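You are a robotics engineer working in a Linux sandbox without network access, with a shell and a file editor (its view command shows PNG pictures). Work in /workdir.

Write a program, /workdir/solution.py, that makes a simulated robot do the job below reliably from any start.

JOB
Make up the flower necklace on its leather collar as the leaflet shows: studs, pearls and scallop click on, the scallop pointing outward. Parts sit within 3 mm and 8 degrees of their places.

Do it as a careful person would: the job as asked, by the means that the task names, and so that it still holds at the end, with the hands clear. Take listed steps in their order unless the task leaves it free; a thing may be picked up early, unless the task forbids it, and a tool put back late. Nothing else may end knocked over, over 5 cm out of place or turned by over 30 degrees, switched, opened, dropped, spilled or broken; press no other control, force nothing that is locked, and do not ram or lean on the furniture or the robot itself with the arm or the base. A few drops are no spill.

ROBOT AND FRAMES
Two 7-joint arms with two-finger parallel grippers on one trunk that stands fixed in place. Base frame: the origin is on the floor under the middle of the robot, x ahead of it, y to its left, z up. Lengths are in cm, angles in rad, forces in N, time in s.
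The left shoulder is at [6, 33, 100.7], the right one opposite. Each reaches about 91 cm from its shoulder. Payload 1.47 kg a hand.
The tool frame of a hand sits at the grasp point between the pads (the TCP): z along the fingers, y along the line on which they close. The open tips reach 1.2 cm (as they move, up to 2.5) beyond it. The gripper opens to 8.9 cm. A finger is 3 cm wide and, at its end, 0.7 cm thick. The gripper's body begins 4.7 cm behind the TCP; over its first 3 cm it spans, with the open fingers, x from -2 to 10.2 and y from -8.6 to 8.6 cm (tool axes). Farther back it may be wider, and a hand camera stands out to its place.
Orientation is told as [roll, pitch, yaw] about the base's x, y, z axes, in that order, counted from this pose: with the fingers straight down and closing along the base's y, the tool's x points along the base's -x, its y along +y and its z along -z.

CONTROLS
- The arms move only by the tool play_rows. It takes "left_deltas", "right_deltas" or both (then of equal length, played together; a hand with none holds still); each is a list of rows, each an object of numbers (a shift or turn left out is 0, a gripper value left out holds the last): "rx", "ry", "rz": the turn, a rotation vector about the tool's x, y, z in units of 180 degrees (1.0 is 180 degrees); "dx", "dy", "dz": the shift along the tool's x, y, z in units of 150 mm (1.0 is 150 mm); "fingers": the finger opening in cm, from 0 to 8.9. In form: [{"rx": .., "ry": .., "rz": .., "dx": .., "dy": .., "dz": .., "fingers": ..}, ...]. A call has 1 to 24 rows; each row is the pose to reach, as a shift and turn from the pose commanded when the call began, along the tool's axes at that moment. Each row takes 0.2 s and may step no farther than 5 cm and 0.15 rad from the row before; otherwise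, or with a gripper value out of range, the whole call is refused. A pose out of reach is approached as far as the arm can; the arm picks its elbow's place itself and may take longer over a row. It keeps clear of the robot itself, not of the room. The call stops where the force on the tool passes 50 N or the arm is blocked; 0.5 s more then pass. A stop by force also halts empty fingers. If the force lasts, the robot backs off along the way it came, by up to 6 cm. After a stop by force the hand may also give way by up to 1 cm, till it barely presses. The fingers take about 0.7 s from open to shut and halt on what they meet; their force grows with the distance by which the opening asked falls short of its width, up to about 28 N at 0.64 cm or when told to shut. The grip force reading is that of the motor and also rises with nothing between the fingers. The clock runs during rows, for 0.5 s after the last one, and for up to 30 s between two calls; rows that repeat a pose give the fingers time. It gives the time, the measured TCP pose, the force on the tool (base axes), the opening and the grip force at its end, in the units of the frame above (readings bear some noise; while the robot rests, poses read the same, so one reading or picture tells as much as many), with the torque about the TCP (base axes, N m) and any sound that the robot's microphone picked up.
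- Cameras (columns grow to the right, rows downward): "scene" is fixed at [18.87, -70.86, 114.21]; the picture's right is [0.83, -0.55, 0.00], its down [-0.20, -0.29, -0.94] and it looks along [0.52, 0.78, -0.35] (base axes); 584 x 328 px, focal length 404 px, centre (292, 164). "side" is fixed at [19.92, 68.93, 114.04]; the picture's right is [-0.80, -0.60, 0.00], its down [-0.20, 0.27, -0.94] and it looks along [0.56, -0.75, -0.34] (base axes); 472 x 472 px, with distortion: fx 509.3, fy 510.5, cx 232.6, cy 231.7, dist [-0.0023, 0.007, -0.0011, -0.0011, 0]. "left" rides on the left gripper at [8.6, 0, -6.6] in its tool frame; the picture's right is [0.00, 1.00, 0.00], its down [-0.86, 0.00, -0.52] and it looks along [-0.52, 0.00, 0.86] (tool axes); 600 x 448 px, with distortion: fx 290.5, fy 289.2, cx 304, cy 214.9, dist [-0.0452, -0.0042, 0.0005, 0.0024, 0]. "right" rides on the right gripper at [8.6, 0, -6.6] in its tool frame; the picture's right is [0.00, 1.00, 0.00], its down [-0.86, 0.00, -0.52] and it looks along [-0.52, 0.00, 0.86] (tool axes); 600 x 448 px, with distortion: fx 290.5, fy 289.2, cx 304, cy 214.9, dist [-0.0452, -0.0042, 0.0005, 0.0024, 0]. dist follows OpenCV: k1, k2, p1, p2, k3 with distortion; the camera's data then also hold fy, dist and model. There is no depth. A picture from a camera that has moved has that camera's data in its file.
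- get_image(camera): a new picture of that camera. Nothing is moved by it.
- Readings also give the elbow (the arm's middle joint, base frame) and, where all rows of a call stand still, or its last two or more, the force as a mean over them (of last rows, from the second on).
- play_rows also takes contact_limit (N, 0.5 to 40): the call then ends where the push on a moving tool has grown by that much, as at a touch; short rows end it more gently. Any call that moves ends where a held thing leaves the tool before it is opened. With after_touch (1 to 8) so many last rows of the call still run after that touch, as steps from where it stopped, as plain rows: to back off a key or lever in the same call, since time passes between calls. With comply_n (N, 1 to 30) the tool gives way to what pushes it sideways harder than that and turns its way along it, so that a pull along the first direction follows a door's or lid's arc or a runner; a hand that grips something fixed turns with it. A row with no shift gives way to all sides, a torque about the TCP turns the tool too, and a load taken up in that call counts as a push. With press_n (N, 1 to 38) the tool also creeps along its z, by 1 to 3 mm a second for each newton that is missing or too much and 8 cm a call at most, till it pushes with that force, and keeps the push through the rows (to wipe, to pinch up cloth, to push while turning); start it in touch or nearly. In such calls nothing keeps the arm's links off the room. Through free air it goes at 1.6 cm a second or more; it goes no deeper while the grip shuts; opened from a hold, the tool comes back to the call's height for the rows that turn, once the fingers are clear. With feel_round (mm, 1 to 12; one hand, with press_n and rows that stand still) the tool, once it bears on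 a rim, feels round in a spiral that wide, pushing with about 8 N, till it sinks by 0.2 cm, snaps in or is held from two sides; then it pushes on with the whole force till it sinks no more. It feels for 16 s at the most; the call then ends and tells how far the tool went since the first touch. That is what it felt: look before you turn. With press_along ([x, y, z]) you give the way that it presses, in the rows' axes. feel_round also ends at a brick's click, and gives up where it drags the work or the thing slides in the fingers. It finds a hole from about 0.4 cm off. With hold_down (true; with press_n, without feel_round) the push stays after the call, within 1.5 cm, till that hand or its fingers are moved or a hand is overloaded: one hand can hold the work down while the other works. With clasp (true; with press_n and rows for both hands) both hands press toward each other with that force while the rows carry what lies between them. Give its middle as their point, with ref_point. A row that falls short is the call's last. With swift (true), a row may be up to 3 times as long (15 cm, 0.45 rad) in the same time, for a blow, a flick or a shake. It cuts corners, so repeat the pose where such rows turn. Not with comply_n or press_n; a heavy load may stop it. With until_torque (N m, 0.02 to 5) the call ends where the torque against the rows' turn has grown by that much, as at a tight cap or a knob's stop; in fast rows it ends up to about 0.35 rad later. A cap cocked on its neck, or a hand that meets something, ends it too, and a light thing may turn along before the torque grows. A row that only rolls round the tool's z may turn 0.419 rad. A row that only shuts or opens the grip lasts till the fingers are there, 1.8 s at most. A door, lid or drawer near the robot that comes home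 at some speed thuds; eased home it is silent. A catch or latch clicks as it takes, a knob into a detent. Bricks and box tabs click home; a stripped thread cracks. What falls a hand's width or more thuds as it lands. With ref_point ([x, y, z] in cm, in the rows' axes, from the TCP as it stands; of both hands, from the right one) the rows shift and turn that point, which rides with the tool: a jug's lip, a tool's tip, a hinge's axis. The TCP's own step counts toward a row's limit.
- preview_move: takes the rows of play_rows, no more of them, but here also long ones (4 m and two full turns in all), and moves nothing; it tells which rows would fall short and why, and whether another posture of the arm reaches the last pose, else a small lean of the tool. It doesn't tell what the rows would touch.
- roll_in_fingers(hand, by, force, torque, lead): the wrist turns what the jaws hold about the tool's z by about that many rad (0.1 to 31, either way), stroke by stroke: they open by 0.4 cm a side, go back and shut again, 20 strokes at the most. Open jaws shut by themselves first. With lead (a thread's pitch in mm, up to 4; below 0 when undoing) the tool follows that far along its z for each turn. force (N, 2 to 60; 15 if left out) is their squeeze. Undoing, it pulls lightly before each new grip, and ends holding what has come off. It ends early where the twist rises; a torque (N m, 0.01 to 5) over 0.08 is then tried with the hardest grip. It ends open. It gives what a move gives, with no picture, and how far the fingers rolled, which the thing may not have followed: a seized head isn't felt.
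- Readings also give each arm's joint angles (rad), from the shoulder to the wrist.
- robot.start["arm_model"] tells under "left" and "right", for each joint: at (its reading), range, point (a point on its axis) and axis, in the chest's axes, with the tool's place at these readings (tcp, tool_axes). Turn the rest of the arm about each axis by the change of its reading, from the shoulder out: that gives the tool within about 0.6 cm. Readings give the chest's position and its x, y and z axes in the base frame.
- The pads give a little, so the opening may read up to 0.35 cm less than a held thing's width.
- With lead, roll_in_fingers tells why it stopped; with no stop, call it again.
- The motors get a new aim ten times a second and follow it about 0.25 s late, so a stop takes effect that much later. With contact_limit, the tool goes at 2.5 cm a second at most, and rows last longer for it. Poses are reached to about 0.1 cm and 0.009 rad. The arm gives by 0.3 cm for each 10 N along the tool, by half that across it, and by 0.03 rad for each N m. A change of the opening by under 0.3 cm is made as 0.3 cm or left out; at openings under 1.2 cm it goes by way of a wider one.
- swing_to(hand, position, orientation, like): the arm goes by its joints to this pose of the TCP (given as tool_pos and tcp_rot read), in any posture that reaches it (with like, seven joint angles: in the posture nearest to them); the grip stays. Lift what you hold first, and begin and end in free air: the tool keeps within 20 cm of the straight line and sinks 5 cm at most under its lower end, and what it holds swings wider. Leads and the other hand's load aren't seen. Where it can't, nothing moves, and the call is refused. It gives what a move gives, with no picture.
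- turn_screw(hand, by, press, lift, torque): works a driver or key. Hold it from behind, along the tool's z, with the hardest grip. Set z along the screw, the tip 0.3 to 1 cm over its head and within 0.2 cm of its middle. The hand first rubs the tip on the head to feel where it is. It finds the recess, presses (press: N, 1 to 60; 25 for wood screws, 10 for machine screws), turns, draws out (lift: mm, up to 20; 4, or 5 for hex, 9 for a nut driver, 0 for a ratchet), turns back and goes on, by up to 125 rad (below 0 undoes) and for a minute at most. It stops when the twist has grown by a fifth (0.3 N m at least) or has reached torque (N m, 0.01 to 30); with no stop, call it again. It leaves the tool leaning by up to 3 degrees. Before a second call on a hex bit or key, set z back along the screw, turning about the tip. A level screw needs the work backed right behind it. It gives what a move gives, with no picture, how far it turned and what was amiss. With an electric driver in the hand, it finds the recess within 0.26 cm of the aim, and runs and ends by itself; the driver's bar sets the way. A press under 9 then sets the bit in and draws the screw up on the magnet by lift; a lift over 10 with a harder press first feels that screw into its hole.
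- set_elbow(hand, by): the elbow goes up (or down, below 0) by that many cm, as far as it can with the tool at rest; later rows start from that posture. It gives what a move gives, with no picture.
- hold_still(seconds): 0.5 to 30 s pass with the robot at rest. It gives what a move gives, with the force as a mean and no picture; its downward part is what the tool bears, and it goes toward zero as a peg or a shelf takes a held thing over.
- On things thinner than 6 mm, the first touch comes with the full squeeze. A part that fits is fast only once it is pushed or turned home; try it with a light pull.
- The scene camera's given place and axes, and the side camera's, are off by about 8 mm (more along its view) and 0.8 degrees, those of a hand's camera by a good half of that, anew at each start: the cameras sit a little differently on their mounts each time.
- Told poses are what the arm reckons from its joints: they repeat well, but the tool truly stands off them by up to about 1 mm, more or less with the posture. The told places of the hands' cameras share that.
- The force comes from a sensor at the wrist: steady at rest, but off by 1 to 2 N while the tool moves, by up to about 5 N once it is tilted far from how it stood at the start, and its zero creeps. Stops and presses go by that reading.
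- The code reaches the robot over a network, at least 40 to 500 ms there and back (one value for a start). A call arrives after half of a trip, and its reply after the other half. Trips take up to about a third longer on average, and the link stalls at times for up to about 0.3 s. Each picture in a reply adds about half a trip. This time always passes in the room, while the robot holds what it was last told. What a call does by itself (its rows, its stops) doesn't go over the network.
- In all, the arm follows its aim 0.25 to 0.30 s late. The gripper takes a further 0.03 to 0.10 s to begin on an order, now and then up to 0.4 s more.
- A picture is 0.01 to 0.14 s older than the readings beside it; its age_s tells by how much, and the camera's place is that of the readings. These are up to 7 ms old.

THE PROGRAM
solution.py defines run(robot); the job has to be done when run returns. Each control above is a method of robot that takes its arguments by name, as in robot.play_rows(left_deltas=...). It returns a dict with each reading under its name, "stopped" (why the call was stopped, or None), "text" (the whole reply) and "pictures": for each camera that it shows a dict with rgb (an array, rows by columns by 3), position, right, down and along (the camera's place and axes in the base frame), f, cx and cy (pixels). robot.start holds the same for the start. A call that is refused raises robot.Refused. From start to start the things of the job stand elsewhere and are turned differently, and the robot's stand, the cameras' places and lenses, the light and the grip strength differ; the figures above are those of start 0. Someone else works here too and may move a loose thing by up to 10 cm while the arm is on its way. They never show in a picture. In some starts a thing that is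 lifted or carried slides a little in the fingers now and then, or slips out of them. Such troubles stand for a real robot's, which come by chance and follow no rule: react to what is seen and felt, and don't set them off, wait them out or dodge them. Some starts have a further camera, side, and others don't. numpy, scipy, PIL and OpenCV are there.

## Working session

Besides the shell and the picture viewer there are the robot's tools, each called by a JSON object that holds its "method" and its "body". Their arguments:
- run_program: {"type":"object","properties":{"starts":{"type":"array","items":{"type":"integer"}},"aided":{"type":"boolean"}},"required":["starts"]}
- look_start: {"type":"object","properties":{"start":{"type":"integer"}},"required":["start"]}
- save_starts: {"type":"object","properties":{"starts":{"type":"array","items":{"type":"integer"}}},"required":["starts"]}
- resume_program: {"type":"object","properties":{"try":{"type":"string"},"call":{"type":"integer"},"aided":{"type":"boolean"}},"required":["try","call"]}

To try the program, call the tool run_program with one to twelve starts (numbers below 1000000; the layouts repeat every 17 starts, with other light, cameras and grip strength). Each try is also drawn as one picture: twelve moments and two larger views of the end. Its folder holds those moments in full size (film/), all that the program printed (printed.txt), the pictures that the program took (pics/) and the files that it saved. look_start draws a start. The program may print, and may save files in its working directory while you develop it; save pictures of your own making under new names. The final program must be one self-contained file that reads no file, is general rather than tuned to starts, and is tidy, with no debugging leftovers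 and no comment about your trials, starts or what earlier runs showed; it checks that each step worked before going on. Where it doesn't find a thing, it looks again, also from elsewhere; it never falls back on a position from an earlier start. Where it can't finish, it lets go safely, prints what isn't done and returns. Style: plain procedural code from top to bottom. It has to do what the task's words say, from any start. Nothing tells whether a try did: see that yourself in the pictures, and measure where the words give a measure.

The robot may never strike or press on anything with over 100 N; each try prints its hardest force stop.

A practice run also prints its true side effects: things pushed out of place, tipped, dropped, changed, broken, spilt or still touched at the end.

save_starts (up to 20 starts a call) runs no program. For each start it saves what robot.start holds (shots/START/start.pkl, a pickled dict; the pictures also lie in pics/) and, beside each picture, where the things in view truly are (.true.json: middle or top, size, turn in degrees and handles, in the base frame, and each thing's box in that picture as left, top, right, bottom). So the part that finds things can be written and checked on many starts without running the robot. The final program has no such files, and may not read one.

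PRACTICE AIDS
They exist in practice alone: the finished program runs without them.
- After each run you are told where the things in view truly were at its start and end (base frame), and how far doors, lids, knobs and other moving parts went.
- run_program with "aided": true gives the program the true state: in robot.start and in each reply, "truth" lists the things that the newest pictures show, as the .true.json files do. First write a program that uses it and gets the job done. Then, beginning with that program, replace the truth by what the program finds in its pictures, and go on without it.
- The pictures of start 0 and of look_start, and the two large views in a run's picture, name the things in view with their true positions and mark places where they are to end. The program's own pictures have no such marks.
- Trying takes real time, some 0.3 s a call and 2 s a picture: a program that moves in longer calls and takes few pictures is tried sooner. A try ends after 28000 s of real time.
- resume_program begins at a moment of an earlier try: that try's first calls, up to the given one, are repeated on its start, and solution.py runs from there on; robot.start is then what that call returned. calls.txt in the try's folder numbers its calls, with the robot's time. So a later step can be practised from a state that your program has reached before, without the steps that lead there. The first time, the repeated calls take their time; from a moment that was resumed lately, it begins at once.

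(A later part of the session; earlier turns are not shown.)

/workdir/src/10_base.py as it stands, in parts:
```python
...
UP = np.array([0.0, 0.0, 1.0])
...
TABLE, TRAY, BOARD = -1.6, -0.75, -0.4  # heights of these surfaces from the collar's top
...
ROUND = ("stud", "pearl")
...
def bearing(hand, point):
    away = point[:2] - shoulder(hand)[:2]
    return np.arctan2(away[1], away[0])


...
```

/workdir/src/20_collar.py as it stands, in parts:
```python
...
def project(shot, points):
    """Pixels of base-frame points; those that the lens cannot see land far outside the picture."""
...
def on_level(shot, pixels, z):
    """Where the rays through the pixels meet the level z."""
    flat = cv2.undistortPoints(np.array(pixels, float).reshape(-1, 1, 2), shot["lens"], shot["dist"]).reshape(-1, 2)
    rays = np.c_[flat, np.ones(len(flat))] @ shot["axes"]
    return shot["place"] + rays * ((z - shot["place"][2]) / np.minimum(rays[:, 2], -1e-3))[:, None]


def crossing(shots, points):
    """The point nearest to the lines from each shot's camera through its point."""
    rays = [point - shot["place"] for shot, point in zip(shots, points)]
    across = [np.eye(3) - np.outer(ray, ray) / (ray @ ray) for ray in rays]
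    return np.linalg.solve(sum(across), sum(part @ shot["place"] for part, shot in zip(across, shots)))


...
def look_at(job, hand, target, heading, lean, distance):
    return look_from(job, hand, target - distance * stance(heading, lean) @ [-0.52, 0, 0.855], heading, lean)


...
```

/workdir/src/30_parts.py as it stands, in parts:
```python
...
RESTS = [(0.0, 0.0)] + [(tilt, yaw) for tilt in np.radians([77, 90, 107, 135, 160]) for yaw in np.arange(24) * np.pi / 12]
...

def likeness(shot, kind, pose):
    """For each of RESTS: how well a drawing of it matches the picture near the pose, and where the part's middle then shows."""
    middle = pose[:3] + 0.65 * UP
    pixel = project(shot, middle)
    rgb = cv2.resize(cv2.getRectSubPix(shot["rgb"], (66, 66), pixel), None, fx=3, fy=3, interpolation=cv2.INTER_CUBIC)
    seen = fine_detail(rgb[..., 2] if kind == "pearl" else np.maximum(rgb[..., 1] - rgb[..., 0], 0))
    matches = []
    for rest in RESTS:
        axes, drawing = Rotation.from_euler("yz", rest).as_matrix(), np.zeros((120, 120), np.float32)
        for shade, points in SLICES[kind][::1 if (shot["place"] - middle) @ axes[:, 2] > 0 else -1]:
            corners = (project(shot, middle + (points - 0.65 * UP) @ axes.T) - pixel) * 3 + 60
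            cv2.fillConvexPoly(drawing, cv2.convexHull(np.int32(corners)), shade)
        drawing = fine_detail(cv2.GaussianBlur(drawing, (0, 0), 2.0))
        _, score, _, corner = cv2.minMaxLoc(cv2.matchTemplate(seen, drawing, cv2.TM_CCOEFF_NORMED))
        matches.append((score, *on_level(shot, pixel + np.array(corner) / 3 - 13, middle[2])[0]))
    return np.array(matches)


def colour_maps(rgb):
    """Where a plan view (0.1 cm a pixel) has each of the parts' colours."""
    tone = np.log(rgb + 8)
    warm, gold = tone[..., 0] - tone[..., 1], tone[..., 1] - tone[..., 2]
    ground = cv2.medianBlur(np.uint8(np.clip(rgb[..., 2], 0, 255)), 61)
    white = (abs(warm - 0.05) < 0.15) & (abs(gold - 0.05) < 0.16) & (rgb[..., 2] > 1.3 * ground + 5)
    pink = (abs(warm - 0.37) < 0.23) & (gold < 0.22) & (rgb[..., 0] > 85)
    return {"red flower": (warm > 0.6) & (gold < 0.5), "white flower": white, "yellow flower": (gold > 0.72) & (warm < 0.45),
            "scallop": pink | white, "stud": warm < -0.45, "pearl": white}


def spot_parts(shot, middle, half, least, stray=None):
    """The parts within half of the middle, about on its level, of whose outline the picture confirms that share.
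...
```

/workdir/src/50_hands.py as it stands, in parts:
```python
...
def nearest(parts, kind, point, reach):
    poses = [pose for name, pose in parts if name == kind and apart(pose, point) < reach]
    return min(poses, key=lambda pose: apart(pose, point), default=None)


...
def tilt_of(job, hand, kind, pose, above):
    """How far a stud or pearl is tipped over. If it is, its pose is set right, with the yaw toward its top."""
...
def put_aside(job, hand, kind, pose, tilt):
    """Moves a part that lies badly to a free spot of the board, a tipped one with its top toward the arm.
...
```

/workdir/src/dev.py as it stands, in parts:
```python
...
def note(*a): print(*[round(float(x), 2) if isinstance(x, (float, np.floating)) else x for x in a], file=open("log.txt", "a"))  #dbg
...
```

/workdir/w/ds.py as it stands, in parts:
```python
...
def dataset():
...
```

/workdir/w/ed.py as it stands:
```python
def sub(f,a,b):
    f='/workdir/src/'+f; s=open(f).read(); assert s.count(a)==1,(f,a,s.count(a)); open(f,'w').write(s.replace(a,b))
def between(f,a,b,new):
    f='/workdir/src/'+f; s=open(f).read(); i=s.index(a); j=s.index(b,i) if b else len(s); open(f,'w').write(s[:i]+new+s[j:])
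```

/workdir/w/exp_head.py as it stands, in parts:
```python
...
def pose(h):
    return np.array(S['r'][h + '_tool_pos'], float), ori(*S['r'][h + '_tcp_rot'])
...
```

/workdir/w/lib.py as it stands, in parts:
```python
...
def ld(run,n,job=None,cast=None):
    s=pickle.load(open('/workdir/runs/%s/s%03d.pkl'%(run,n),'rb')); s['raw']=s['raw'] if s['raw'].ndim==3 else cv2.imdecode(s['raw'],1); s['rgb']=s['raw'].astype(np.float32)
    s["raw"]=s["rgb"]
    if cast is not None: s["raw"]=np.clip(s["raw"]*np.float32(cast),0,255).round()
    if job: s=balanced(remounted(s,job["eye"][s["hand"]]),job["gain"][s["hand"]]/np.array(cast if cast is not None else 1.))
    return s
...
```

```bash
cd /workdir/src; cat 50_hands.py 60_job.py dev.py; cat ../build.sh ../final.sh
```

```text
# ------------------------------------------------------------------ handling a part

def feel_down(job, hand, fast, slow, limit=2.5, sideways=(0.0, 0.0)):
    """Lowers the hand, the last stretch gently, until it touches. True if it did."""
    position, axes = job["aim"][hand]
    drops = np.linspace(0, fast, int(np.ceil(fast / 0.45)) + 1)[1:] if fast > 0 else [0.0]
    drops = np.r_[drops, np.linspace(max(fast, 0), fast + slow, int(np.clip(slow / 0.11, 1, 23 - len(drops))) + 1)[1:]]
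    return not play(job, hand, [(position + np.r_[sideways, -drop], axes) for drop in drops], contact_limit=limit)


def holds(job, hand, kind):
    return -0.45 < job["now"][hand + "_grip_width"] - 2 * RADIUS[kind] < 0.25


def in_hand(tool, held):
    """The pose of a held part, from the tool's pose and the part's pose in the tool."""
    return np.r_[tool[0] + tool[1] @ held[:3], heading_of(tool[1]) + held[3]]


def in_tool(tool, pose):
    return np.r_[(pose[:3] - tool[0]) @ tool[1], pose[3] - heading_of(tool[1])]


def see_held(shot, kind, held):
    return fit_part([shot], kind, in_hand(shot["tool"], held), yaw_slack=0.001 if kind == "scallop" else 3.0)


def nearest(parts, kind, point, reach):
    poses = [pose for name, pose in parts if name == kind and apart(pose, point) < reach]
    return min(poses, key=lambda pose: apart(pose, point), default=None)


def let_go(job, hand):
    """Opens the fingers a little and lifts them straight up, clear of what stands near."""
    if job["now"][hand + "_grip_force"] > 5 and job["now"][hand + "_grip_width"] > 0.5:
        set_fingers(job, hand, job["now"][hand + "_grip_width"] + 0.7)
    position = job["aim"][hand][0]
    tips = position - 2.9 * UP
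    shift(job, hand, max(2.5, safe_height(job, hand, tips, tips) - tips[2]) * UP, step=1.0)


def hover(job, hand, kind, pose, heading, lean):
    """Brings the opened fingers over a part. Gives the tool's position for gripping it, or None."""
    position = pose[:3] - stance(heading, lean) @ grasp_point(job, hand, kind, lean)
    above = position + max(2.2, safe_height(job, hand, pose, pose) - pose[2]) * UP
    arrived = travel(job, hand, above, heading, lean, above[2], fingers=2 * RADIUS[kind] + GAPE, settle=3, step=2.0)
    return position if arrived else None


def take_hold(job, hand, kind, pose, heading, lean, slack=0.35):
    """Feels for the level that a part stands on, corrects its pose by that, and grips it. True if it holds."""
    position = hover(job, hand, kind, pose, heading, lean)
    if position is None:
        return False
    rise = TIP_GAP + (tip_depth(2 * RADIUS[kind]) - tip_depth(2 * RADIUS[kind] + GAPE)) * np.cos(lean)
    touched = feel_down(job, hand, job["aim"][hand][0][2] - position[2] + rise - 0.55, 1.1, limit=2.0)
    floor = measured(job, hand)[0][2]
    higher = floor + rise + TOUCH_GIVE - position[2] if touched else -0.5  # what the touch says against the pictures
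    note("touch", touched, higher, force(job, hand))  #dbg
    if abs(higher) > slack:
        return False
    pose[2] += np.clip(0.6 * higher, -0.15, 0.15)
    shift(job, hand, 0.5 * UP)
    move(job, hand, [(np.r_[position[:2], floor + rise], stance(heading, lean))])
    set_fingers(job, hand, max(0.0, 2 * RADIUS[kind] - 1.5))
    note("grip", job["now"][hand + "_grip_width"], job["now"][hand + "_grip_force"], force(job, hand), measured(job, hand)[0][2] - floor - rise)  #dbg
    return holds(job, hand, kind)


def pick(job, hand, kind, pose, goal, above):
    """Grips the upright part that the picture shows at the pose. Gives its pose in the tool and the stance for placing it, or None."""
    plan = plan_grasp(job, hand, kind, pose, goal)
    if plan is None or hover(job, hand, kind, pose, plan[0], plan[2]) is None:
        note("not there")  #dbg
        return None
    close = photo(job, hand)
    again = nearest(spot_parts(close, pose, 2.0, 0.5), kind, pose, 1.5)
    if again is None:
        note("gone")  #dbg
        return None
    found = crossing([above, close], [pose[:3] + 0.6 * UP, again[:3] + 0.6 * UP]) - 0.6 * UP
    found, support = fit_part([above, close], kind, np.r_[found, pose[3]], z_slack=1.0)
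    note("at", found, support, found[2] - job["collar"][hand][2])  #dbg
    if support < 0.6 or not TABLE - 0.5 < found[2] - job["collar"][hand][2] < 1.8:
        return None
    pose[:] = found
    heading, put_heading, lean = plan_grasp(job, hand, kind, pose, goal) or plan
    if take_hold(job, hand, kind, pose, heading, lean):
        shot = photo(job, hand)
        expected = in_tool(shot["tool"], pose)
        expected[1] = job["middle"][hand]
        gripped, support = see_held(shot, kind, expected)
        note("held", in_tool(shot["tool"], gripped), in_tool(shot["tool"], gripped) - in_tool(shot["tool"], pose), support)  #dbg
        if support > 0.45 and apart(gripped, pose) < 0.35:
            forget(job, pose)
            job["middle"][hand] = (job["middle"][hand] + in_tool(shot["tool"], gripped)[1]) / 2
            turned = 0.0 if kind in ROUND else gripped[3] - pose[3] - wrap(heading_of(shot["tool"][1]) - heading)
            return in_tool(shot["tool"], gripped), put_heading - turned, lean
    set_fingers(job, hand, 2 * RADIUS[kind] + GAPE)
    let_go(job, hand)
    return None


def carry(job, hand, kind, held, target, heading, lean):
    """Brings the held part to the target, just over what is in the way. False if it is lost."""
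    start = in_hand(job["aim"][hand], held)
    level = max(safe_height(job, hand, start, target - 0.7 * UP), start[2] + 1.5)
    position = target - stance(heading, lean) @ held[:3]
    if not shift(job, hand, (level - start[2]) * UP, step=1.5) or not holds(job, hand, kind):
        return False
    across = position + (level - target[2]) * UP
    if DROP and job["vary"] == 0 and job["stray"] is None and np.random.rand() < DROP: return drop(job, hand, kind, across, heading, lean)  #dbg
    if not travel(job, hand, across, heading, lean, across[2], step=2.5) or not holds(job, hand, kind):
        return False
    return move(job, hand, [(position, stance(heading, lean))], step=0.5, contact_limit=4.0) and holds(job, hand, kind)


def thread(job, hand, place, held):
    """Lines the held part up over its post by sight, and lowers it on. True once it is on."""
    kind, pose, post_top = place
    nudges = [np.zeros(3)] * 2 + [0.1 * toward(k * 2.4) for k in range(5)]
    for _ in range(14):
        shot = photo(job, hand)
        track_collar(job, hand, shot)
        part, support = see_held(shot, kind, held)
        goal = on_collar(job, hand, pose)
        slid = apart(part, in_hand(shot["tool"], held))
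        error = goal[:3] - part[:3] + nudges[0]
        note("line up", shot["n"], error, "slid", slid, support, "yaw", wrap(part[3] - goal[3], np.pi / 3))  #dbg
        if support < 0.4 or slid > 0.12:
            return False
        over = part[2] - goal[2] - (post_top - pose[2])
        if np.hypot(*error[:2]) > 0.12:
            shift(job, hand, np.r_[error[:2], 0.35 - over])
            continue
        feel_down(job, hand, 0, over + post_top - pose[2] + 0.2, 3.0, error[:2])
        high = in_hand(measured(job, hand), held)[2] - goal[2]
        note("down", high, job["now"]["stopped"] and 1, force(job, hand))  #dbg
        if not holds(job, hand, kind):
            return False
        if high < post_top - pose[2] - (0.2 if "flower" in kind else 0.14):
            if high > 0.3:
                feel_down(job, hand, 0, high + 0.3, 4.0)
                note("down again", in_hand(measured(job, hand), held)[2] - goal[2], force(job, hand))  #dbg
            return True
        nudges.pop(0)
        if not nudges:
            break
        shift(job, hand, 0.65 * UP)
    return False


def set_down(job, hand, kind, held, heading, lean):
    """Lowers the held part onto a free spot of the board, to be gripped afresh."""
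    spot = free_spot(job, hand)
    carry(job, hand, kind, held, spot + 1.0 * UP, heading, lean)
    if holds(job, hand, kind):
        feel_down(job, hand, min(in_hand(job["aim"][hand], held)[2] - spot[2] - 1.0, 4.0), 2.4)


def tilt_of(job, hand, kind, pose, above):
    """How far a stud or pearl is tipped over. If it is, its pose is set right, with the yaw toward its top."""
    matches = [likeness(above, kind, pose)]
    note("upright", matches[0][0, 0], matches[0][1:, 0].max())  #dbg
    if matches[0][0, 0] > matches[0][1:, 0].max() + 0.03:
        return 0.0
    shots = [above] + [look_at(job, hand, pose[:3], bearing(hand, pose) + twist, 0.1, 17) for twist in (-1.3, 1.3)]
    matches = np.array(matches + [likeness(shot, kind, pose) for shot in shots[1:]])
    best = matches[:, :, 0].sum(axis=0).argmax()
    note("rests", np.degrees(RESTS[best]), matches[:, best, 0], crossing(shots, matches[:, best, 1:]))  #dbg
    if best == 0 or matches[:, best, 0].mean() < 0.35:
        return 0.0
    pose[:] = np.r_[crossing(shots, matches[:, best, 1:]) - 0.67 * UP, RESTS[best][1]]
    return RESTS[best][0]


def put_aside(job, hand, kind, pose, tilt):
    """Moves a part that lies badly to a free spot of the board, a tipped one with its top toward the arm.
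    If it lies so already, the hand takes it from low behind and rises over it, which stands it up."""
    forget(job, pose)
    spot = free_spot(job, hand)
    inward = bearing(hand, spot) + np.pi
    if tilt and apart(pose, spot) < 2.0 and abs(wrap(pose[3] - inward)) < 0.5:
        heading, put_heading, lean, put_lean = pose[3] + np.pi, pose[3] + np.pi, LOW_LEAN, max(LOW_LEAN - tilt, BACK_LEAN)
    else:
        heading, put_heading, lean = plan_grasp(job, hand, kind, pose, np.r_[spot, inward], tilt > 0) or (inward - np.pi, inward - np.pi, 0.5)
        put_lean = lean
    note("ASIDE", kind, pose, wrap(np.array([heading, put_heading])), lean, put_lean)  #dbg
    if take_hold(job, hand, kind, pose, heading, lean, slack=0.55 if tilt else 0.9):
        held = grasp_point(job, hand, kind, lean) + 0.67 * UP @ (stance(0.0, lean) - stance(0.0, put_lean))
        set_down(job, hand, kind, np.r_[held, 0.0], put_heading, put_lean)
    let_go(job, hand)
    spot = np.r_[job["aim"][hand][0][:2], spot[2]]
    note_parts(job, hand, look_down(job, hand, spot), spot, 12)


def sits(job, hand, place, shot):
    """Whether the picture shows the part at its place, and turned as it should be."""
    kind, pose, _ = place
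    track_collar(job, hand, shot)
    goal = on_collar(job, hand, pose)
    least = 0.3 if kind == "stud" else 0.5  # a stud's colour is unmistakable, but its rim blurs into a red flower
    part = nearest(spot_parts(shot, goal, 2.0, least), kind, goal, 1.0)
    if part is None:
        note("does not sit")  #dbg
        return False
    part = fit_part([shot], kind, np.r_[on_level(shot, project(shot, part[:3] + 0.6 * UP), goal[2] + 0.65)[0] - 0.6 * UP, part[3]])[0]
    turned = 0.0 if kind in ROUND else wrap(part[3] - goal[3], 2 * np.pi if kind == "scallop" else np.pi / 3)
    note("sits", kind, part[:3] - goal[:3], np.degrees(turned))  #dbg
    return apart(part, goal) < 0.25 and abs(turned) < 0.09


def askew(job, hand, place, shot):
    """By how much the picture shows a flower turned on its post."""
    goal = on_collar(job, hand, place[1])
    fits = [fit_part([shot], place[0], goal + [0, 0, 0, turn], z_slack=0.1) for turn in np.arange(-2, 3) * np.pi / 15]
    note("askew", place[0], np.degrees(max(fits, key=lambda fit: fit[1])[0][3] - goal[3]), max(fit[1] for fit in fits))  #dbg
    return wrap(max(fits, key=lambda fit: fit[1])[0][3] - goal[3], np.pi / 3)


def turn_back(job, hand, place):
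    """Grips a flower that sits askew on its post, and turns it there."""
    kind, pose, _ = place
    shot = look_down(job, hand, on_collar(job, hand, pose))
    track_collar(job, hand, shot)
    goal, angle = on_collar(job, hand, pose), askew(job, hand, place, shot)
    angle += job.get("force", 0)  #dbg
    plan = plan_grasp(job, hand, kind, goal + [0, 0, 0, angle], goal)
    if plan is None:
        return
    heading, _, lean = plan
    if take_hold(job, hand, kind, goal, heading, lean):
        position, axes = job["aim"][hand]
        move(job, hand, [(goal[:3] + turn_z(-angle) @ (position - goal[:3]), turn_z(-angle) @ axes)], settle=2, contact_limit=10.0)
        note("turned", wrap(heading), lean, job["now"]["stopped"], force(job, hand))  #dbg
    set_fingers(job, hand, 2 * RADIUS[kind] + 0.7)
    let_go(job, hand)


def press(job, hand, place, limits):
    """Presses on a part with the shut finger tips, with one force after the other till it clicks."""
    kind, pose, _ = place
    top = on_collar(job, hand, pose)[:3] + HEIGHT[kind] * UP
    heading, lean = plan_press(job, hand, top)
    axes = stance(heading, lean)
    position = top - 0.6 * np.sin(lean) * toward(heading) - axes @ PRESS_POINT
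    lift = safe_height(job, hand, top, top) + 0.5 - top[2]
    if (travel(job, hand, position + lift * UP, heading, lean, position[2] + lift, fingers=0.0, settle=3, step=2.0)
            and feel_down(job, hand, lift - 0.5, 1.0) and abs(measured(job, hand)[0][2] - position[2]) < 0.4):
        start = measured(job, hand)[0]  #dbg
        note("press", wrap(heading), lean, "touch", start[2] - position[2], force(job, hand))  #dbg
        way = -UP - 0.26 * toward(bearing(hand, top))  # the outstretched arm gives upward and outward
        for limit in limits:
            aim = job["aim"][hand][0]
            rows = [(aim + way * depth, axes) for depth in np.linspace(0, 0.125 * limit, 21)[1:]]
            if play(job, hand, rows, **({"contact_limit": limit} if limit < 50 else {})):  # at 50 N any call stops
                shift(job, hand, -way * 0.125 * limit, step=0.5)
            note("pressed", job["clicks"], limit, force(job, hand) @ turn_z(bearing(hand, top)), (measured(job, hand)[0] - start) @ turn_z(bearing(hand, top)))  #dbg
            if job["clicks"]:
                break
    let_go(job, hand)


# ------------------------------------------------------------------ the job

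def survey(job, hand, spots):
    """Looks over the table at these spots for loose parts."""
    if not take_turn(job, hand):
        return
    for ahead, outward in spots:
        middle = job["collar"][hand][:3] + [ahead, outward * SIDE[hand], TRAY]
        note_parts(job, hand, look_at(job, hand, middle, 0.0, 0.45, 24), middle, 16)
    note("loose", [(k[:3], p[:2].round(1).tolist()) for k, p in job["loose"]])  #dbg


def misses(job, pose):
    return sum(apart(pose, spot) < 1.0 for spot in job["missed"])


def choose(job, place):
    """A hand and a loose part that it can bring to the place, or None. A stray on the board goes first."""
    kind, target, _ = place
    goal, collar = on_collar(job, "left", target), job["collar"]["left"]
    its_side = goal[:2] + [0, 25 * np.sign(target[1])]
    poses = [pose for name, pose in job["loose"] if name == kind]
    for pose in sorted(poses, key=lambda pose: (misses(job, pose) // 3, apart(pose, collar) > 15, apart(pose, its_side))):
        for hand in sorted(SIDE, key=lambda hand: apart(pose, shoulder(hand)) + apart(goal, shoulder(hand))):
            if plan_grasp(job, hand, kind, pose, on_collar(job, hand, target)):
                return hand, pose
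    return None


def find_part(job, place):
    """Like choose, but searches the table if no promising part is known."""
    for spots in SEARCH:
        for hand in sorted(SIDE, key=lambda hand: -SIDE[hand] * place[1][1]):
            choice = choose(job, place)
            if choice and misses(job, choice[1]) < 3:
                return choice
            survey(job, hand, spots)
    return choose(job, place)


def look_again(job, hand, place, spot):
    """Looks down at where a part was let go. True if it sits at its place; else notes what lies there."""
    goal = on_collar(job, hand, place[1])
    middle = goal[:3] if apart(spot, goal) < 3 else np.r_[spot[:2], job["collar"][hand][2] + BOARD]
    shot = look_down(job, hand, middle)
    if apart(spot, goal) < 6 and sits(job, hand, place, shot):
        return True
    job["stray"] = place[0]
    note_parts(job, hand, shot, middle, 12)
    return False


def fetch(job, hand, kind, loose, goal):
    """Looks at a loose part and picks it up, as pick does. One that lies badly is only put aside."""
    heading, _, lean = plan_grasp(job, hand, kind, loose, goal)
    above = look_down(job, hand, loose, heading, lean)
    note_parts(job, hand, above, loose, 12)
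    pose = nearest(job["loose"], kind, loose, 2.0)
    if pose is None:
        note("not there")  #dbg
        return None
    note_ledges(job, hand, above, kind, pose)
    tilt = tilt_of(job, hand, kind, pose, above) if kind in ROUND else 0.0
    if not tilt and (kind in ROUND or misses(job, pose) < 2):
        return pick(job, hand, kind, pose, goal, above)
    job["stray"] = kind
    put_aside(job, hand, kind, pose, tilt)
    return None


def put_on(job, hand, place, loose):
    """One go at bringing a loose part onto its post. True if it is then seen to sit there."""
    kind, pose, post_top = place
    grasp = fetch(job, hand, kind, loose, on_collar(job, hand, pose)) if take_turn(job, hand) else None
    if grasp is None:
        job["missed"].append(loose.copy())
        return False
    held, heading, lean = grasp
    over_post = on_collar(job, hand, (pose[0], pose[1], post_top + 0.45, 0))[:3]
    threaded = carry(job, hand, kind, held, over_post, heading, lean) and thread(job, hand, place, held)
    if not threaded: note("TROUBLE", holds(job, hand, kind), job["now"]["stopped"], job["now"]["text"].split("chest axes")[-1][60:])  #dbg
    if not threaded and holds(job, hand, kind):
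        set_down(job, hand, kind, held, heading_of(job["aim"][hand][1]), lean)
    spot = in_hand(job["aim"][hand], held)
    let_go(job, hand)
    return threaded and sits(job, hand, place, photo(job, hand)) or look_again(job, hand, place, spot)


def click_on(job, hand, place):
    """Presses a part home. False if it makes no click and turns out to lie beside its post."""
    for limits in ((26.0, 40.0), (40.0, 50.0), (50.0,)):
        press(job, hand, place, limits)
        if job["clicks"]:
            return True
        if not look_again(job, hand, place, on_collar(job, hand, place[1])):
            return False
    job["doubts"].append(f"the {describe(place)} is on its post, but was not heard to click")
    return True


def fit_on(job, place):
    """Puts a part on its place and, unless it is a flower, presses it home. False if it isn't on."""
    for attempt in range(ATTEMPTS):
        note("=====", place, attempt, job["now"]["clock"])  #dbg
        job["vary"], job["clicks"], job["stray"] = min(0.5 * attempt, 2.0), 0, place[0] if attempt else None
        choice = find_part(job, place)
        if choice is None:
            if attempt > 0:
                break
            continue
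        hand, loose = choice
        if put_on(job, hand, place, loose) and ("flower" in place[0] or click_on(job, hand, place)):
            forget(job, on_collar(job, hand, place[1]))
            job["done"].append(place)
            return True
    return False


def look_over(job):
    shot = look_down(job, "right", placed([-4.0, 0, -2.0], job["collar"]["right"]))
    track_collar(job, "right", shot)
    return shot


def straighten(job):
    """Turns back any flower that the later work has turned: they are free to spin under their studs."""
    crooked = []
    for attempt in range(6):
        job["vary"] = 0.5 * max(0, attempt - 1)
        for place in crooked:
            hand = "left" if place[1][1] > 0 else "right"
            if take_turn(job, hand):
                turn_back(job, hand, place)
        if take_turn(job, "right"):
            shot = look_over(job)
            crooked = [place for place in STEPS[0] if abs(askew(job, "right", place, shot)) > 0.08]
        if not crooked:
            break
    job["doubts"] += [f"the {describe(place)} sits askew" for place in crooked]


def inspect(job, places):
    """Looks the places over from above, and strikes off those whose parts are not seen in place."""
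    if not take_turn(job, "right"):
        job["doubts"].append("the necklace could not be looked over")
        return
    shot = look_over(job)
    for place in places:
        if not sits(job, "right", place, shot):
            job["done"].remove(place)
            if look_again(job, "right", place, on_collar(job, "right", place[1])):
                job["done"].append(place)


def describe(place):
    return "{} at ({:.1f}, {:.1f}) on the collar".format(place[0], *place[1][:2])


def make_up(job):
    """Does the leaflet's steps in order, as far as they work."""
    for hand in ("right", "left"):
        park(job, hand)
    collar = find_collar(job)
    if collar is None:
        job["doubts"].append("the collar was not found")
        return
    job["collar"] = dict.fromkeys(SIDE, collar)
    for hand in ("right", "left"):
        if not (take_turn(job, hand) and (calibrate(job, hand, 0.0) or calibrate(job, hand, 2.0))):
            job["doubts"].append(f"the {hand} hand's camera does not see the collar well enough")
            return
        survey(job, hand, SEARCH[0])
    flowers, clicking = STEPS[0], sum(STEPS[1:], [])
    for _ in range(3):  # the flowers lie loose till the studs are on, so they are checked again together
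        if not all(fit_on(job, place) for place in flowers if place not in job["done"]):
            return
        inspect(job, flowers)
        if len(job["done"]) == len(flowers):
            break
    else:
        return
    if all(fit_on(job, place) for place in clicking):
        straighten(job)
        inspect(job, clicking)


def run(robot):
    job = {"robot": robot, "now": robot.start, "dice": np.random.default_rng(0),
           "vary": 0.0,  # how far a repeated attempt may stray from the best grasp
           "clicks": 0,  # clicks heard since work on the present place began
           "stray": None,  # the kind of part that may have fallen
           "eye": {hand: np.zeros(6) for hand in SIDE},  # each hand camera's mounting error,
           "gain": {hand: np.ones(3) for hand in SIDE},  # its colour correction,
           "mount": {hand: [] for hand in SIDE},  # and the tool's told pose in it
           "middle": dict.fromkeys(SIDE, 0.0),  # where along the tool's y the fingers centre a part
           "home": {},  # the collar's first pose, as each hand sees it
           "loose": [], "ledges": [], "missed": [], "done": [], "doubts": []}
    job["aim"] = {hand: measured(job, hand) for hand in SIDE}
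    make_up(job)
    for hand in SIDE:
        park(job, hand)
    undone = job["doubts"] + [f"the {describe(place)} is not in place" for place in sum(STEPS, []) if place not in job["done"]]
    print("Not done: " + "; ".join(undone) + "." if undone else "The necklace is made up.")

import pickle, time  #dbg
np.set_printoptions(precision=2, suppress=True, linewidth=200)  #dbg
def note(*a): print(*[round(float(x), 2) if isinstance(x, (float, np.floating)) else x for x in a], file=open("log.txt", "a"))  #dbg
def keep(job, shot, hand, reply):  #dbg
    pickle.dump(dict(shot, rgb=None, hand=hand, truth=reply.get("truth"), raw=cv2.imencode(".png", RAW[0])[1]), open("s%03d.pkl" % shot["n"], "wb"))  #dbg
    pickle.dump({k: job[k] for k in ("eye", "collar", "gain", "home")}, open("job.pkl", "wb"))  #dbg
    job["calls"] = job.get("calls", 0) + 1  #dbg
    print("pic", shot["n"], file=open("trace.txt", "a"))  #dbg
    for t in reply.get("truth") or []:  #dbg
        q = (np.array(t.get("centre", [0, 0, 0])) - shot["tool"][0]) @ shot["tool"][1]  #dbg
        if t.get("tilt", 0) > 5: note("  tipped", shot["n"], t["name"], t["centre"], t["tilt"], t["yaw"])  #dbg
        if np.linalg.norm(q - [-0.5, 0, 2.2]) < 1.5: note("  true", shot["n"], q, t.get("tilt"), t.get("yaw"))  #dbg
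def trace(job, hand, options): print(job["now"]["clock"], hand, options, job["now"]["text"].replace("\n", " | "), file=open("trace.txt", "a"))  #dbg
RAW, SEEN = [None], []  #dbg
DROP = 0.0  #dbg
def drop(job, hand, kind, across, heading, lean):  #dbg
    rng = np.random.default_rng(); p, a = job["aim"][hand]; way = across - p; d = np.linalg.norm(way); way /= d  #dbg
    speed = rng.choice([0.6, 1.5, 2.5]); far = min(1.0, rng.uniform(0.1, 1.15)) * d  #dbg
    shift(job, hand, way * max(0.0, far - 3 * speed), step=2.5); p, a = job["aim"][hand]  #dbg
    rows = [dict(zip(("dx", "dy", "dz"), map(float, a.T @ way * speed * (k + 1) / 15)), **({"fingers": 2 * RADIUS[kind] + 0.35} if k >= 1 else {})) for k in range(4)]  #dbg
    job["now"] = job["robot"].play_rows(**{hand + "_deltas": rows}); job["aim"][hand] = measured(job, hand)  #dbg
    set_fingers(job, hand, max(0.0, 2 * RADIUS[kind] - 1.5)); note("DROP", kind, speed, p + way * 3 * speed)  #dbg
    return False  #dbg
cd /workdir/src; cat 10_base.py dev.py [2-9]*.py > ../solution.py; python3 -m pyflakes ../solution.py 2>/dev/null | head
cd /workdir/src; python3 - <<'P'
import glob,re
parts=[''.join(l for l in open(f) if '#dbg' not in l).strip('\n') for f in sorted(glob.glob('[0-9]*.py'))]
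s='\n\n\n'.join(parts)+'\n'
s=re.sub(r'\n{4,}','\n\n\n',s)
open('../solution.py','w').write(s)
P
cd ..; python3 -m py_compile solution.py && wc solution.py; python3 -m pyflakes solution.py 2>&1 | head; grep -c "note(\|dbg\|open(" solution.py; awk 'length>140' solution.py | wc -l; rm -rf __pycache__
```

```bash
cd /workdir/w; cat ds.py t_ax.py lib.py ed.py; ls ../runs | tail -30
```

```text
from lib import *
import re
def dataset():
    out=[]
    for f in sorted(glob.glob('/workdir/runs/025*/log.txt')):
        run=f.split('/')[-2]; job=ldjob(run); L=[l for l in open(f) if l.startswith('DROP') and 'tilt' in l]
        for l in L:
            m=re.search(r'DROP (.*?) [\d.]+ \[.*\] \[(.*)\] moved .* tilt (\S+) (\S+) pic (\d+)',l)
            k,c,tilt,yaw,n=m[1],np.array(m[2].split(),float),int(m[3]),float(m[4]),int(m[5])
            if not os.path.exists('/workdir/runs/%s/s%03d.pkl'%(run,n+6)): continue
            s=ld(run,n+6,job)
            if apart(s['place'],c)>4 or apart(ld(run,n+1,job)['place'],c)>4: continue
            out.append((run,job,k,c,tilt,yaw,n))
    return out
if __name__=='__main__':
    D=dataset(); print(len(D))
    rows=[];seen=set()
    for run,job,k,c,tilt,yaw,n in sorted(D,key=lambda d:(d[2],d[4])):
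        if 'flower' in k or sum(s==(k,tilt//5) for s,_ in seen)>=(2 if tilt in(78,) else 1): continue
        seen.add(((k,tilt//5),n))
        ims=[]
        for j in (1,2,3,4,5):
            sh=ld(run,n+j,job); p=project(sh,c).astype(int); h=22; p=np.clip(p,h,[600-h,448-h])
            im=crop(sh,(p[0]-h,p[1]-h,p[0]+h,p[1]+h),3); cv2.putText(im,str(tilt),(3,125),0,.5,(255,255,255)); ims.append(im)
        rows.append(np.hstack(ims))
    if len(rows)%2: rows.append(rows[0]*0)
    cv2.imwrite('a.png',np.hstack([np.vstack(rows[:len(rows)//2]),np.vstack(rows[len(rows)//2:])])[...,::-1])
from ds import *
rng=np.random.default_rng(0); out=[]
import time
for run,job,k,c,tilt,yaw,n in sorted(dataset(),key=lambda d:(d[2],d[4])):
    if k not in ROUND: continue
    shots=[ld(run,n+j,job) for j in (1,2,4)]; mid=np.r_[c[:2],job['collar']['left'][2]+BOARD]
    p=nearest(spot_parts(shots[0],mid,4,0.63,k),k,c,2)
    if p is None: print(run,n,k,tilt,'MISS'); continue
    t=time.time(); M=np.array([likeness(s,k,p) for s in shots]); b=M[:,:,0].sum(0).argmax()
    e=crossing(shots,M[:,b,1:])-c
    if abs(np.degrees(RESTS[b][0])-tilt)>16 or abs(e).max()>0.22 or M[:,b,0].mean()<0.5: print(run[-2:],n,k,tilt,np.degrees(RESTS[b]),M[:,b,0],e,p[:3]+0.65*UP-c)
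    out.append(e)
print(np.mean(out,0),np.std(out,0),time.time()-t)
import sys,glob,pickle,os,numpy as np
src=''.join(open(f).read() for f in sorted(glob.glob('/workdir/src/[0-9]*.py')))
exec(open('/workdir/src/dev.py').read()); exec(src)
from mont import mont
def ld(run,n,job=None,cast=None):
    s=pickle.load(open('/workdir/runs/%s/s%03d.pkl'%(run,n),'rb')); s['raw']=s['raw'] if s['raw'].ndim==3 else cv2.imdecode(s['raw'],1); s['rgb']=s['raw'].astype(np.float32)
    s["raw"]=s["rgb"]
    if cast is not None: s["raw"]=np.clip(s["raw"]*np.float32(cast),0,255).round()
    if job: s=balanced(remounted(s,job["eye"][s["hand"]]),job["gain"][s["hand"]]/np.array(cast if cast is not None else 1.))
    return s
def ldjob(run): return pickle.load(open('/workdir/runs/%s/job.pkl'%run,'rb'))
def u8(a): return np.clip(a,0,255).astype(np.uint8)
import json
def truth(start):
    out={}
    for f in glob.glob('/workdir/shots/%d/pics/*.true.json'%start):
        for t in json.load(open(f))['things']:
            k={'turquoise stud':'stud','pearl':'pearl'}.get(t['name']) or {3.0:'yellow flower',3.4:'white flower',4.0:'red flower'}[t['size'][0]]
            out[tuple(t['centre'][:2])]=(k,np.array([*t['centre'][:2],74.82,np.radians(t['yaw'])]))
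    return list(out.values())
RUNS=[('009_start%d'%s,s) for s in (1,2)]+[('010_start%d'%s,s) for s in range(3,11)]
def leather(run,hand,job):
    ns=range(1,8) if hand=='left' else range(10,17)
    return np.median([np.median(sample(s['rgb'],project(s,level_grid(placed([-5.8,0,0],job['collar'][hand]),2,.2))),axis=(0,1)) for s in (ld(run,n,job) for n in ns)],axis=0)

def note(*a): pass
def drawp(im,sh,k,p,col=(0,255,0),sc=1,off=(0,0)):
    pts,_=silhouette(sh,k,p)
    for q in (project(sh,placed(pts,p))+.5-off)*sc-.5: cv2.circle(im,(int(round(q[0])),int(round(q[1]))),0,col,-1)
def crop(sh,box=(190,170,410,390),sc=2,parts=()):
    im=cv2.resize(u8(sh['rgb'])[box[1]:box[3],box[0]:box[2]],None,fx=sc,fy=sc,interpolation=cv2.INTER_CUBIC)
    for k,p in parts: drawp(im,sh,k,p,sc=sc,off=box[:2])
    cv2.putText(im,str(sh['n']),(3,15),0,.5,(255,255,255)); return im
def sub(f,a,b):
    f='/workdir/src/'+f; s=open(f).read(); assert s.count(a)==1,(f,a,s.count(a)); open(f,'w').write(s.replace(a,b))
def between(f,a,b,new):
    f='/workdir/src/'+f; s=open(f).read(); i=s.index(a); j=s.index(b,i) if b else len(s); open(f,'w').write(s[:i]+new+s[j:])
022_start2022
022_start2023
022_start2024
022_start2025
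022_start2026
022_start2027
023_start3101
023_start3102
023_start3103
023_start3104
023_start3105
023_start3106
023_start3107
023_start3108
023_start3109
023_start3110
023_start3111
023_start3112
024_start2018
024_start2020
024_start2021
024_start3102
025_start2028
025_start2029
025_start2030
025_start2031
025_start2032
025_start2033
025_start2034
025_start2035
```

```bash
cd /workdir/w; python3 - <<'P'
from ed import *
between('50_hands.py','def tilt_of(','def put_aside(','''def tilt_of(job, hand, kind, pose, above):
    """How far a stud or pearl is tipped over. If that takes a closer look, its pose is set right, with the yaw toward its top."""
    scores = likeness(above, kind, pose[:3] + 0.65 * UP)[:, 0]
    note("upright", scores[0], scores[1:].max())  #dbg
    if job["stray"] is None and scores[0] > scores[1:].max() + 0.03:
        return 0.0
    shots = [above] + [look_at(job, hand, pose[:3], bearing(hand, pose) + twist, 0.1, 17) for twist in (-1.3, 1.3)]
    score, middle, (tilt, yaw) = best_rest(shots, kind, pose, job["collar"][hand][2])
    note("rests", np.degrees([tilt, yaw]), score, middle)  #dbg
    if score < 0.35:
        return 0.0
    pose[:] = np.r_[middle - 0.67 * UP, yaw]
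    return tilt


''')
sub('30_parts.py','''def likeness(shot, kind, pose):
    """For each of RESTS: how well a drawing of it matches the picture near the pose, and where the part's middle then shows."""
    middle = pose[:3] + 0.65 * UP
''','''def likeness(shot, kind, middle):
    """For each of RESTS: how well a drawing of it matches the picture near the middle, and where the part's middle then shows."""
''')
sub('30_parts.py','''def colour_maps(rgb):''','''def best_rest(shots, kind, pose, collar_top):
    """Score, middle and rest of the round part that the first of the pictures shows at the pose, on whichever level."""
    pixel, best = project(shots[0], pose[:3] + 0.65 * UP), (-1.0, None, None)
    for level in (TABLE, TRAY, BOARD, 0.0, 0.9):
        middle = on_level(shots[0], pixel, collar_top + level + 0.65)[0]
        matches = np.array([likeness(shot, kind, middle) for shot in shots])
        scores = matches[:, :, 0].mean(axis=0)
        if scores.max() > best[0]:
            best = (scores.max(), crossing(shots, matches[:, scores.argmax(), 1:]), RESTS[scores.argmax()])
    return best


def colour_maps(rgb):''')
P
cat > t_ax.py <<'P'
from ds import *
out=[]
import time
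for run,job,k,c,tilt,yaw,n in sorted(dataset(),key=lambda d:(d[2],d[4])):
    if k not in ROUND: continue
    shots=[ld(run,n+j,job) for j in (1,2,4)]; mid=np.r_[c[:2],job['collar']['left'][2]+BOARD]
    p=nearest(spot_parts(shots[0],mid,4,0.63,k),k,c,2)
    if p is None: print(run,n,k,tilt,'MISS'); continue
    t=time.time(); sc,m,rest=best_rest(shots,k,p,job['collar']['left'][2])
    e=m-c
    if abs(np.degrees(rest[0])-tilt)>16 or abs(e).max()>0.22 or sc<0.5: print(run[-2:],n,k,tilt,np.degrees(rest),round(sc,2),e,p[:3]+0.65*UP-c)
    out.append(e)
print(len(out),np.mean(out,0),np.std(out,0),time.time()-t)
P
time python3 t_ax.py
```

```text
28 36 pearl 157 [160.  75.] 0.67 [-0.03 -0.23  0.11] [-0.02 -0.25  1.22]
28 85 stud 90 [90. 75.] 0.7 [-0.05 -0.22  0.14] [-0.06 -0.21 -0.28]
33 81 stud 90 [ 90. 225.] 0.62 [-0.03  0.01 -0.25] [-0.    0.05  1.22]
35 110 stud 90 [ 90. 330.] 0.49 [-0.05 -0.   -0.06] [ 0.1  -0.1   1.16]
35 86 stud 146 [135.  60.] 0.49 [0.18 0.   0.16] [-0.   -0.3   1.16]
65 [-0.01 -0.01  0.04] [0.06 0.08 0.07] 3.473198175430298
real	3m26.352s
user	3m25.528s
sys	0m0.195s
```

```bash
cd /workdir; sh build.sh; sed -i 's/^DROP = 0.0/DROP = 0.3/' solution.py; grep -n "^DROP" solution.py; python3 -m py_compile solution.py
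```

```text
253:DROP = 0.3  #dbg
```

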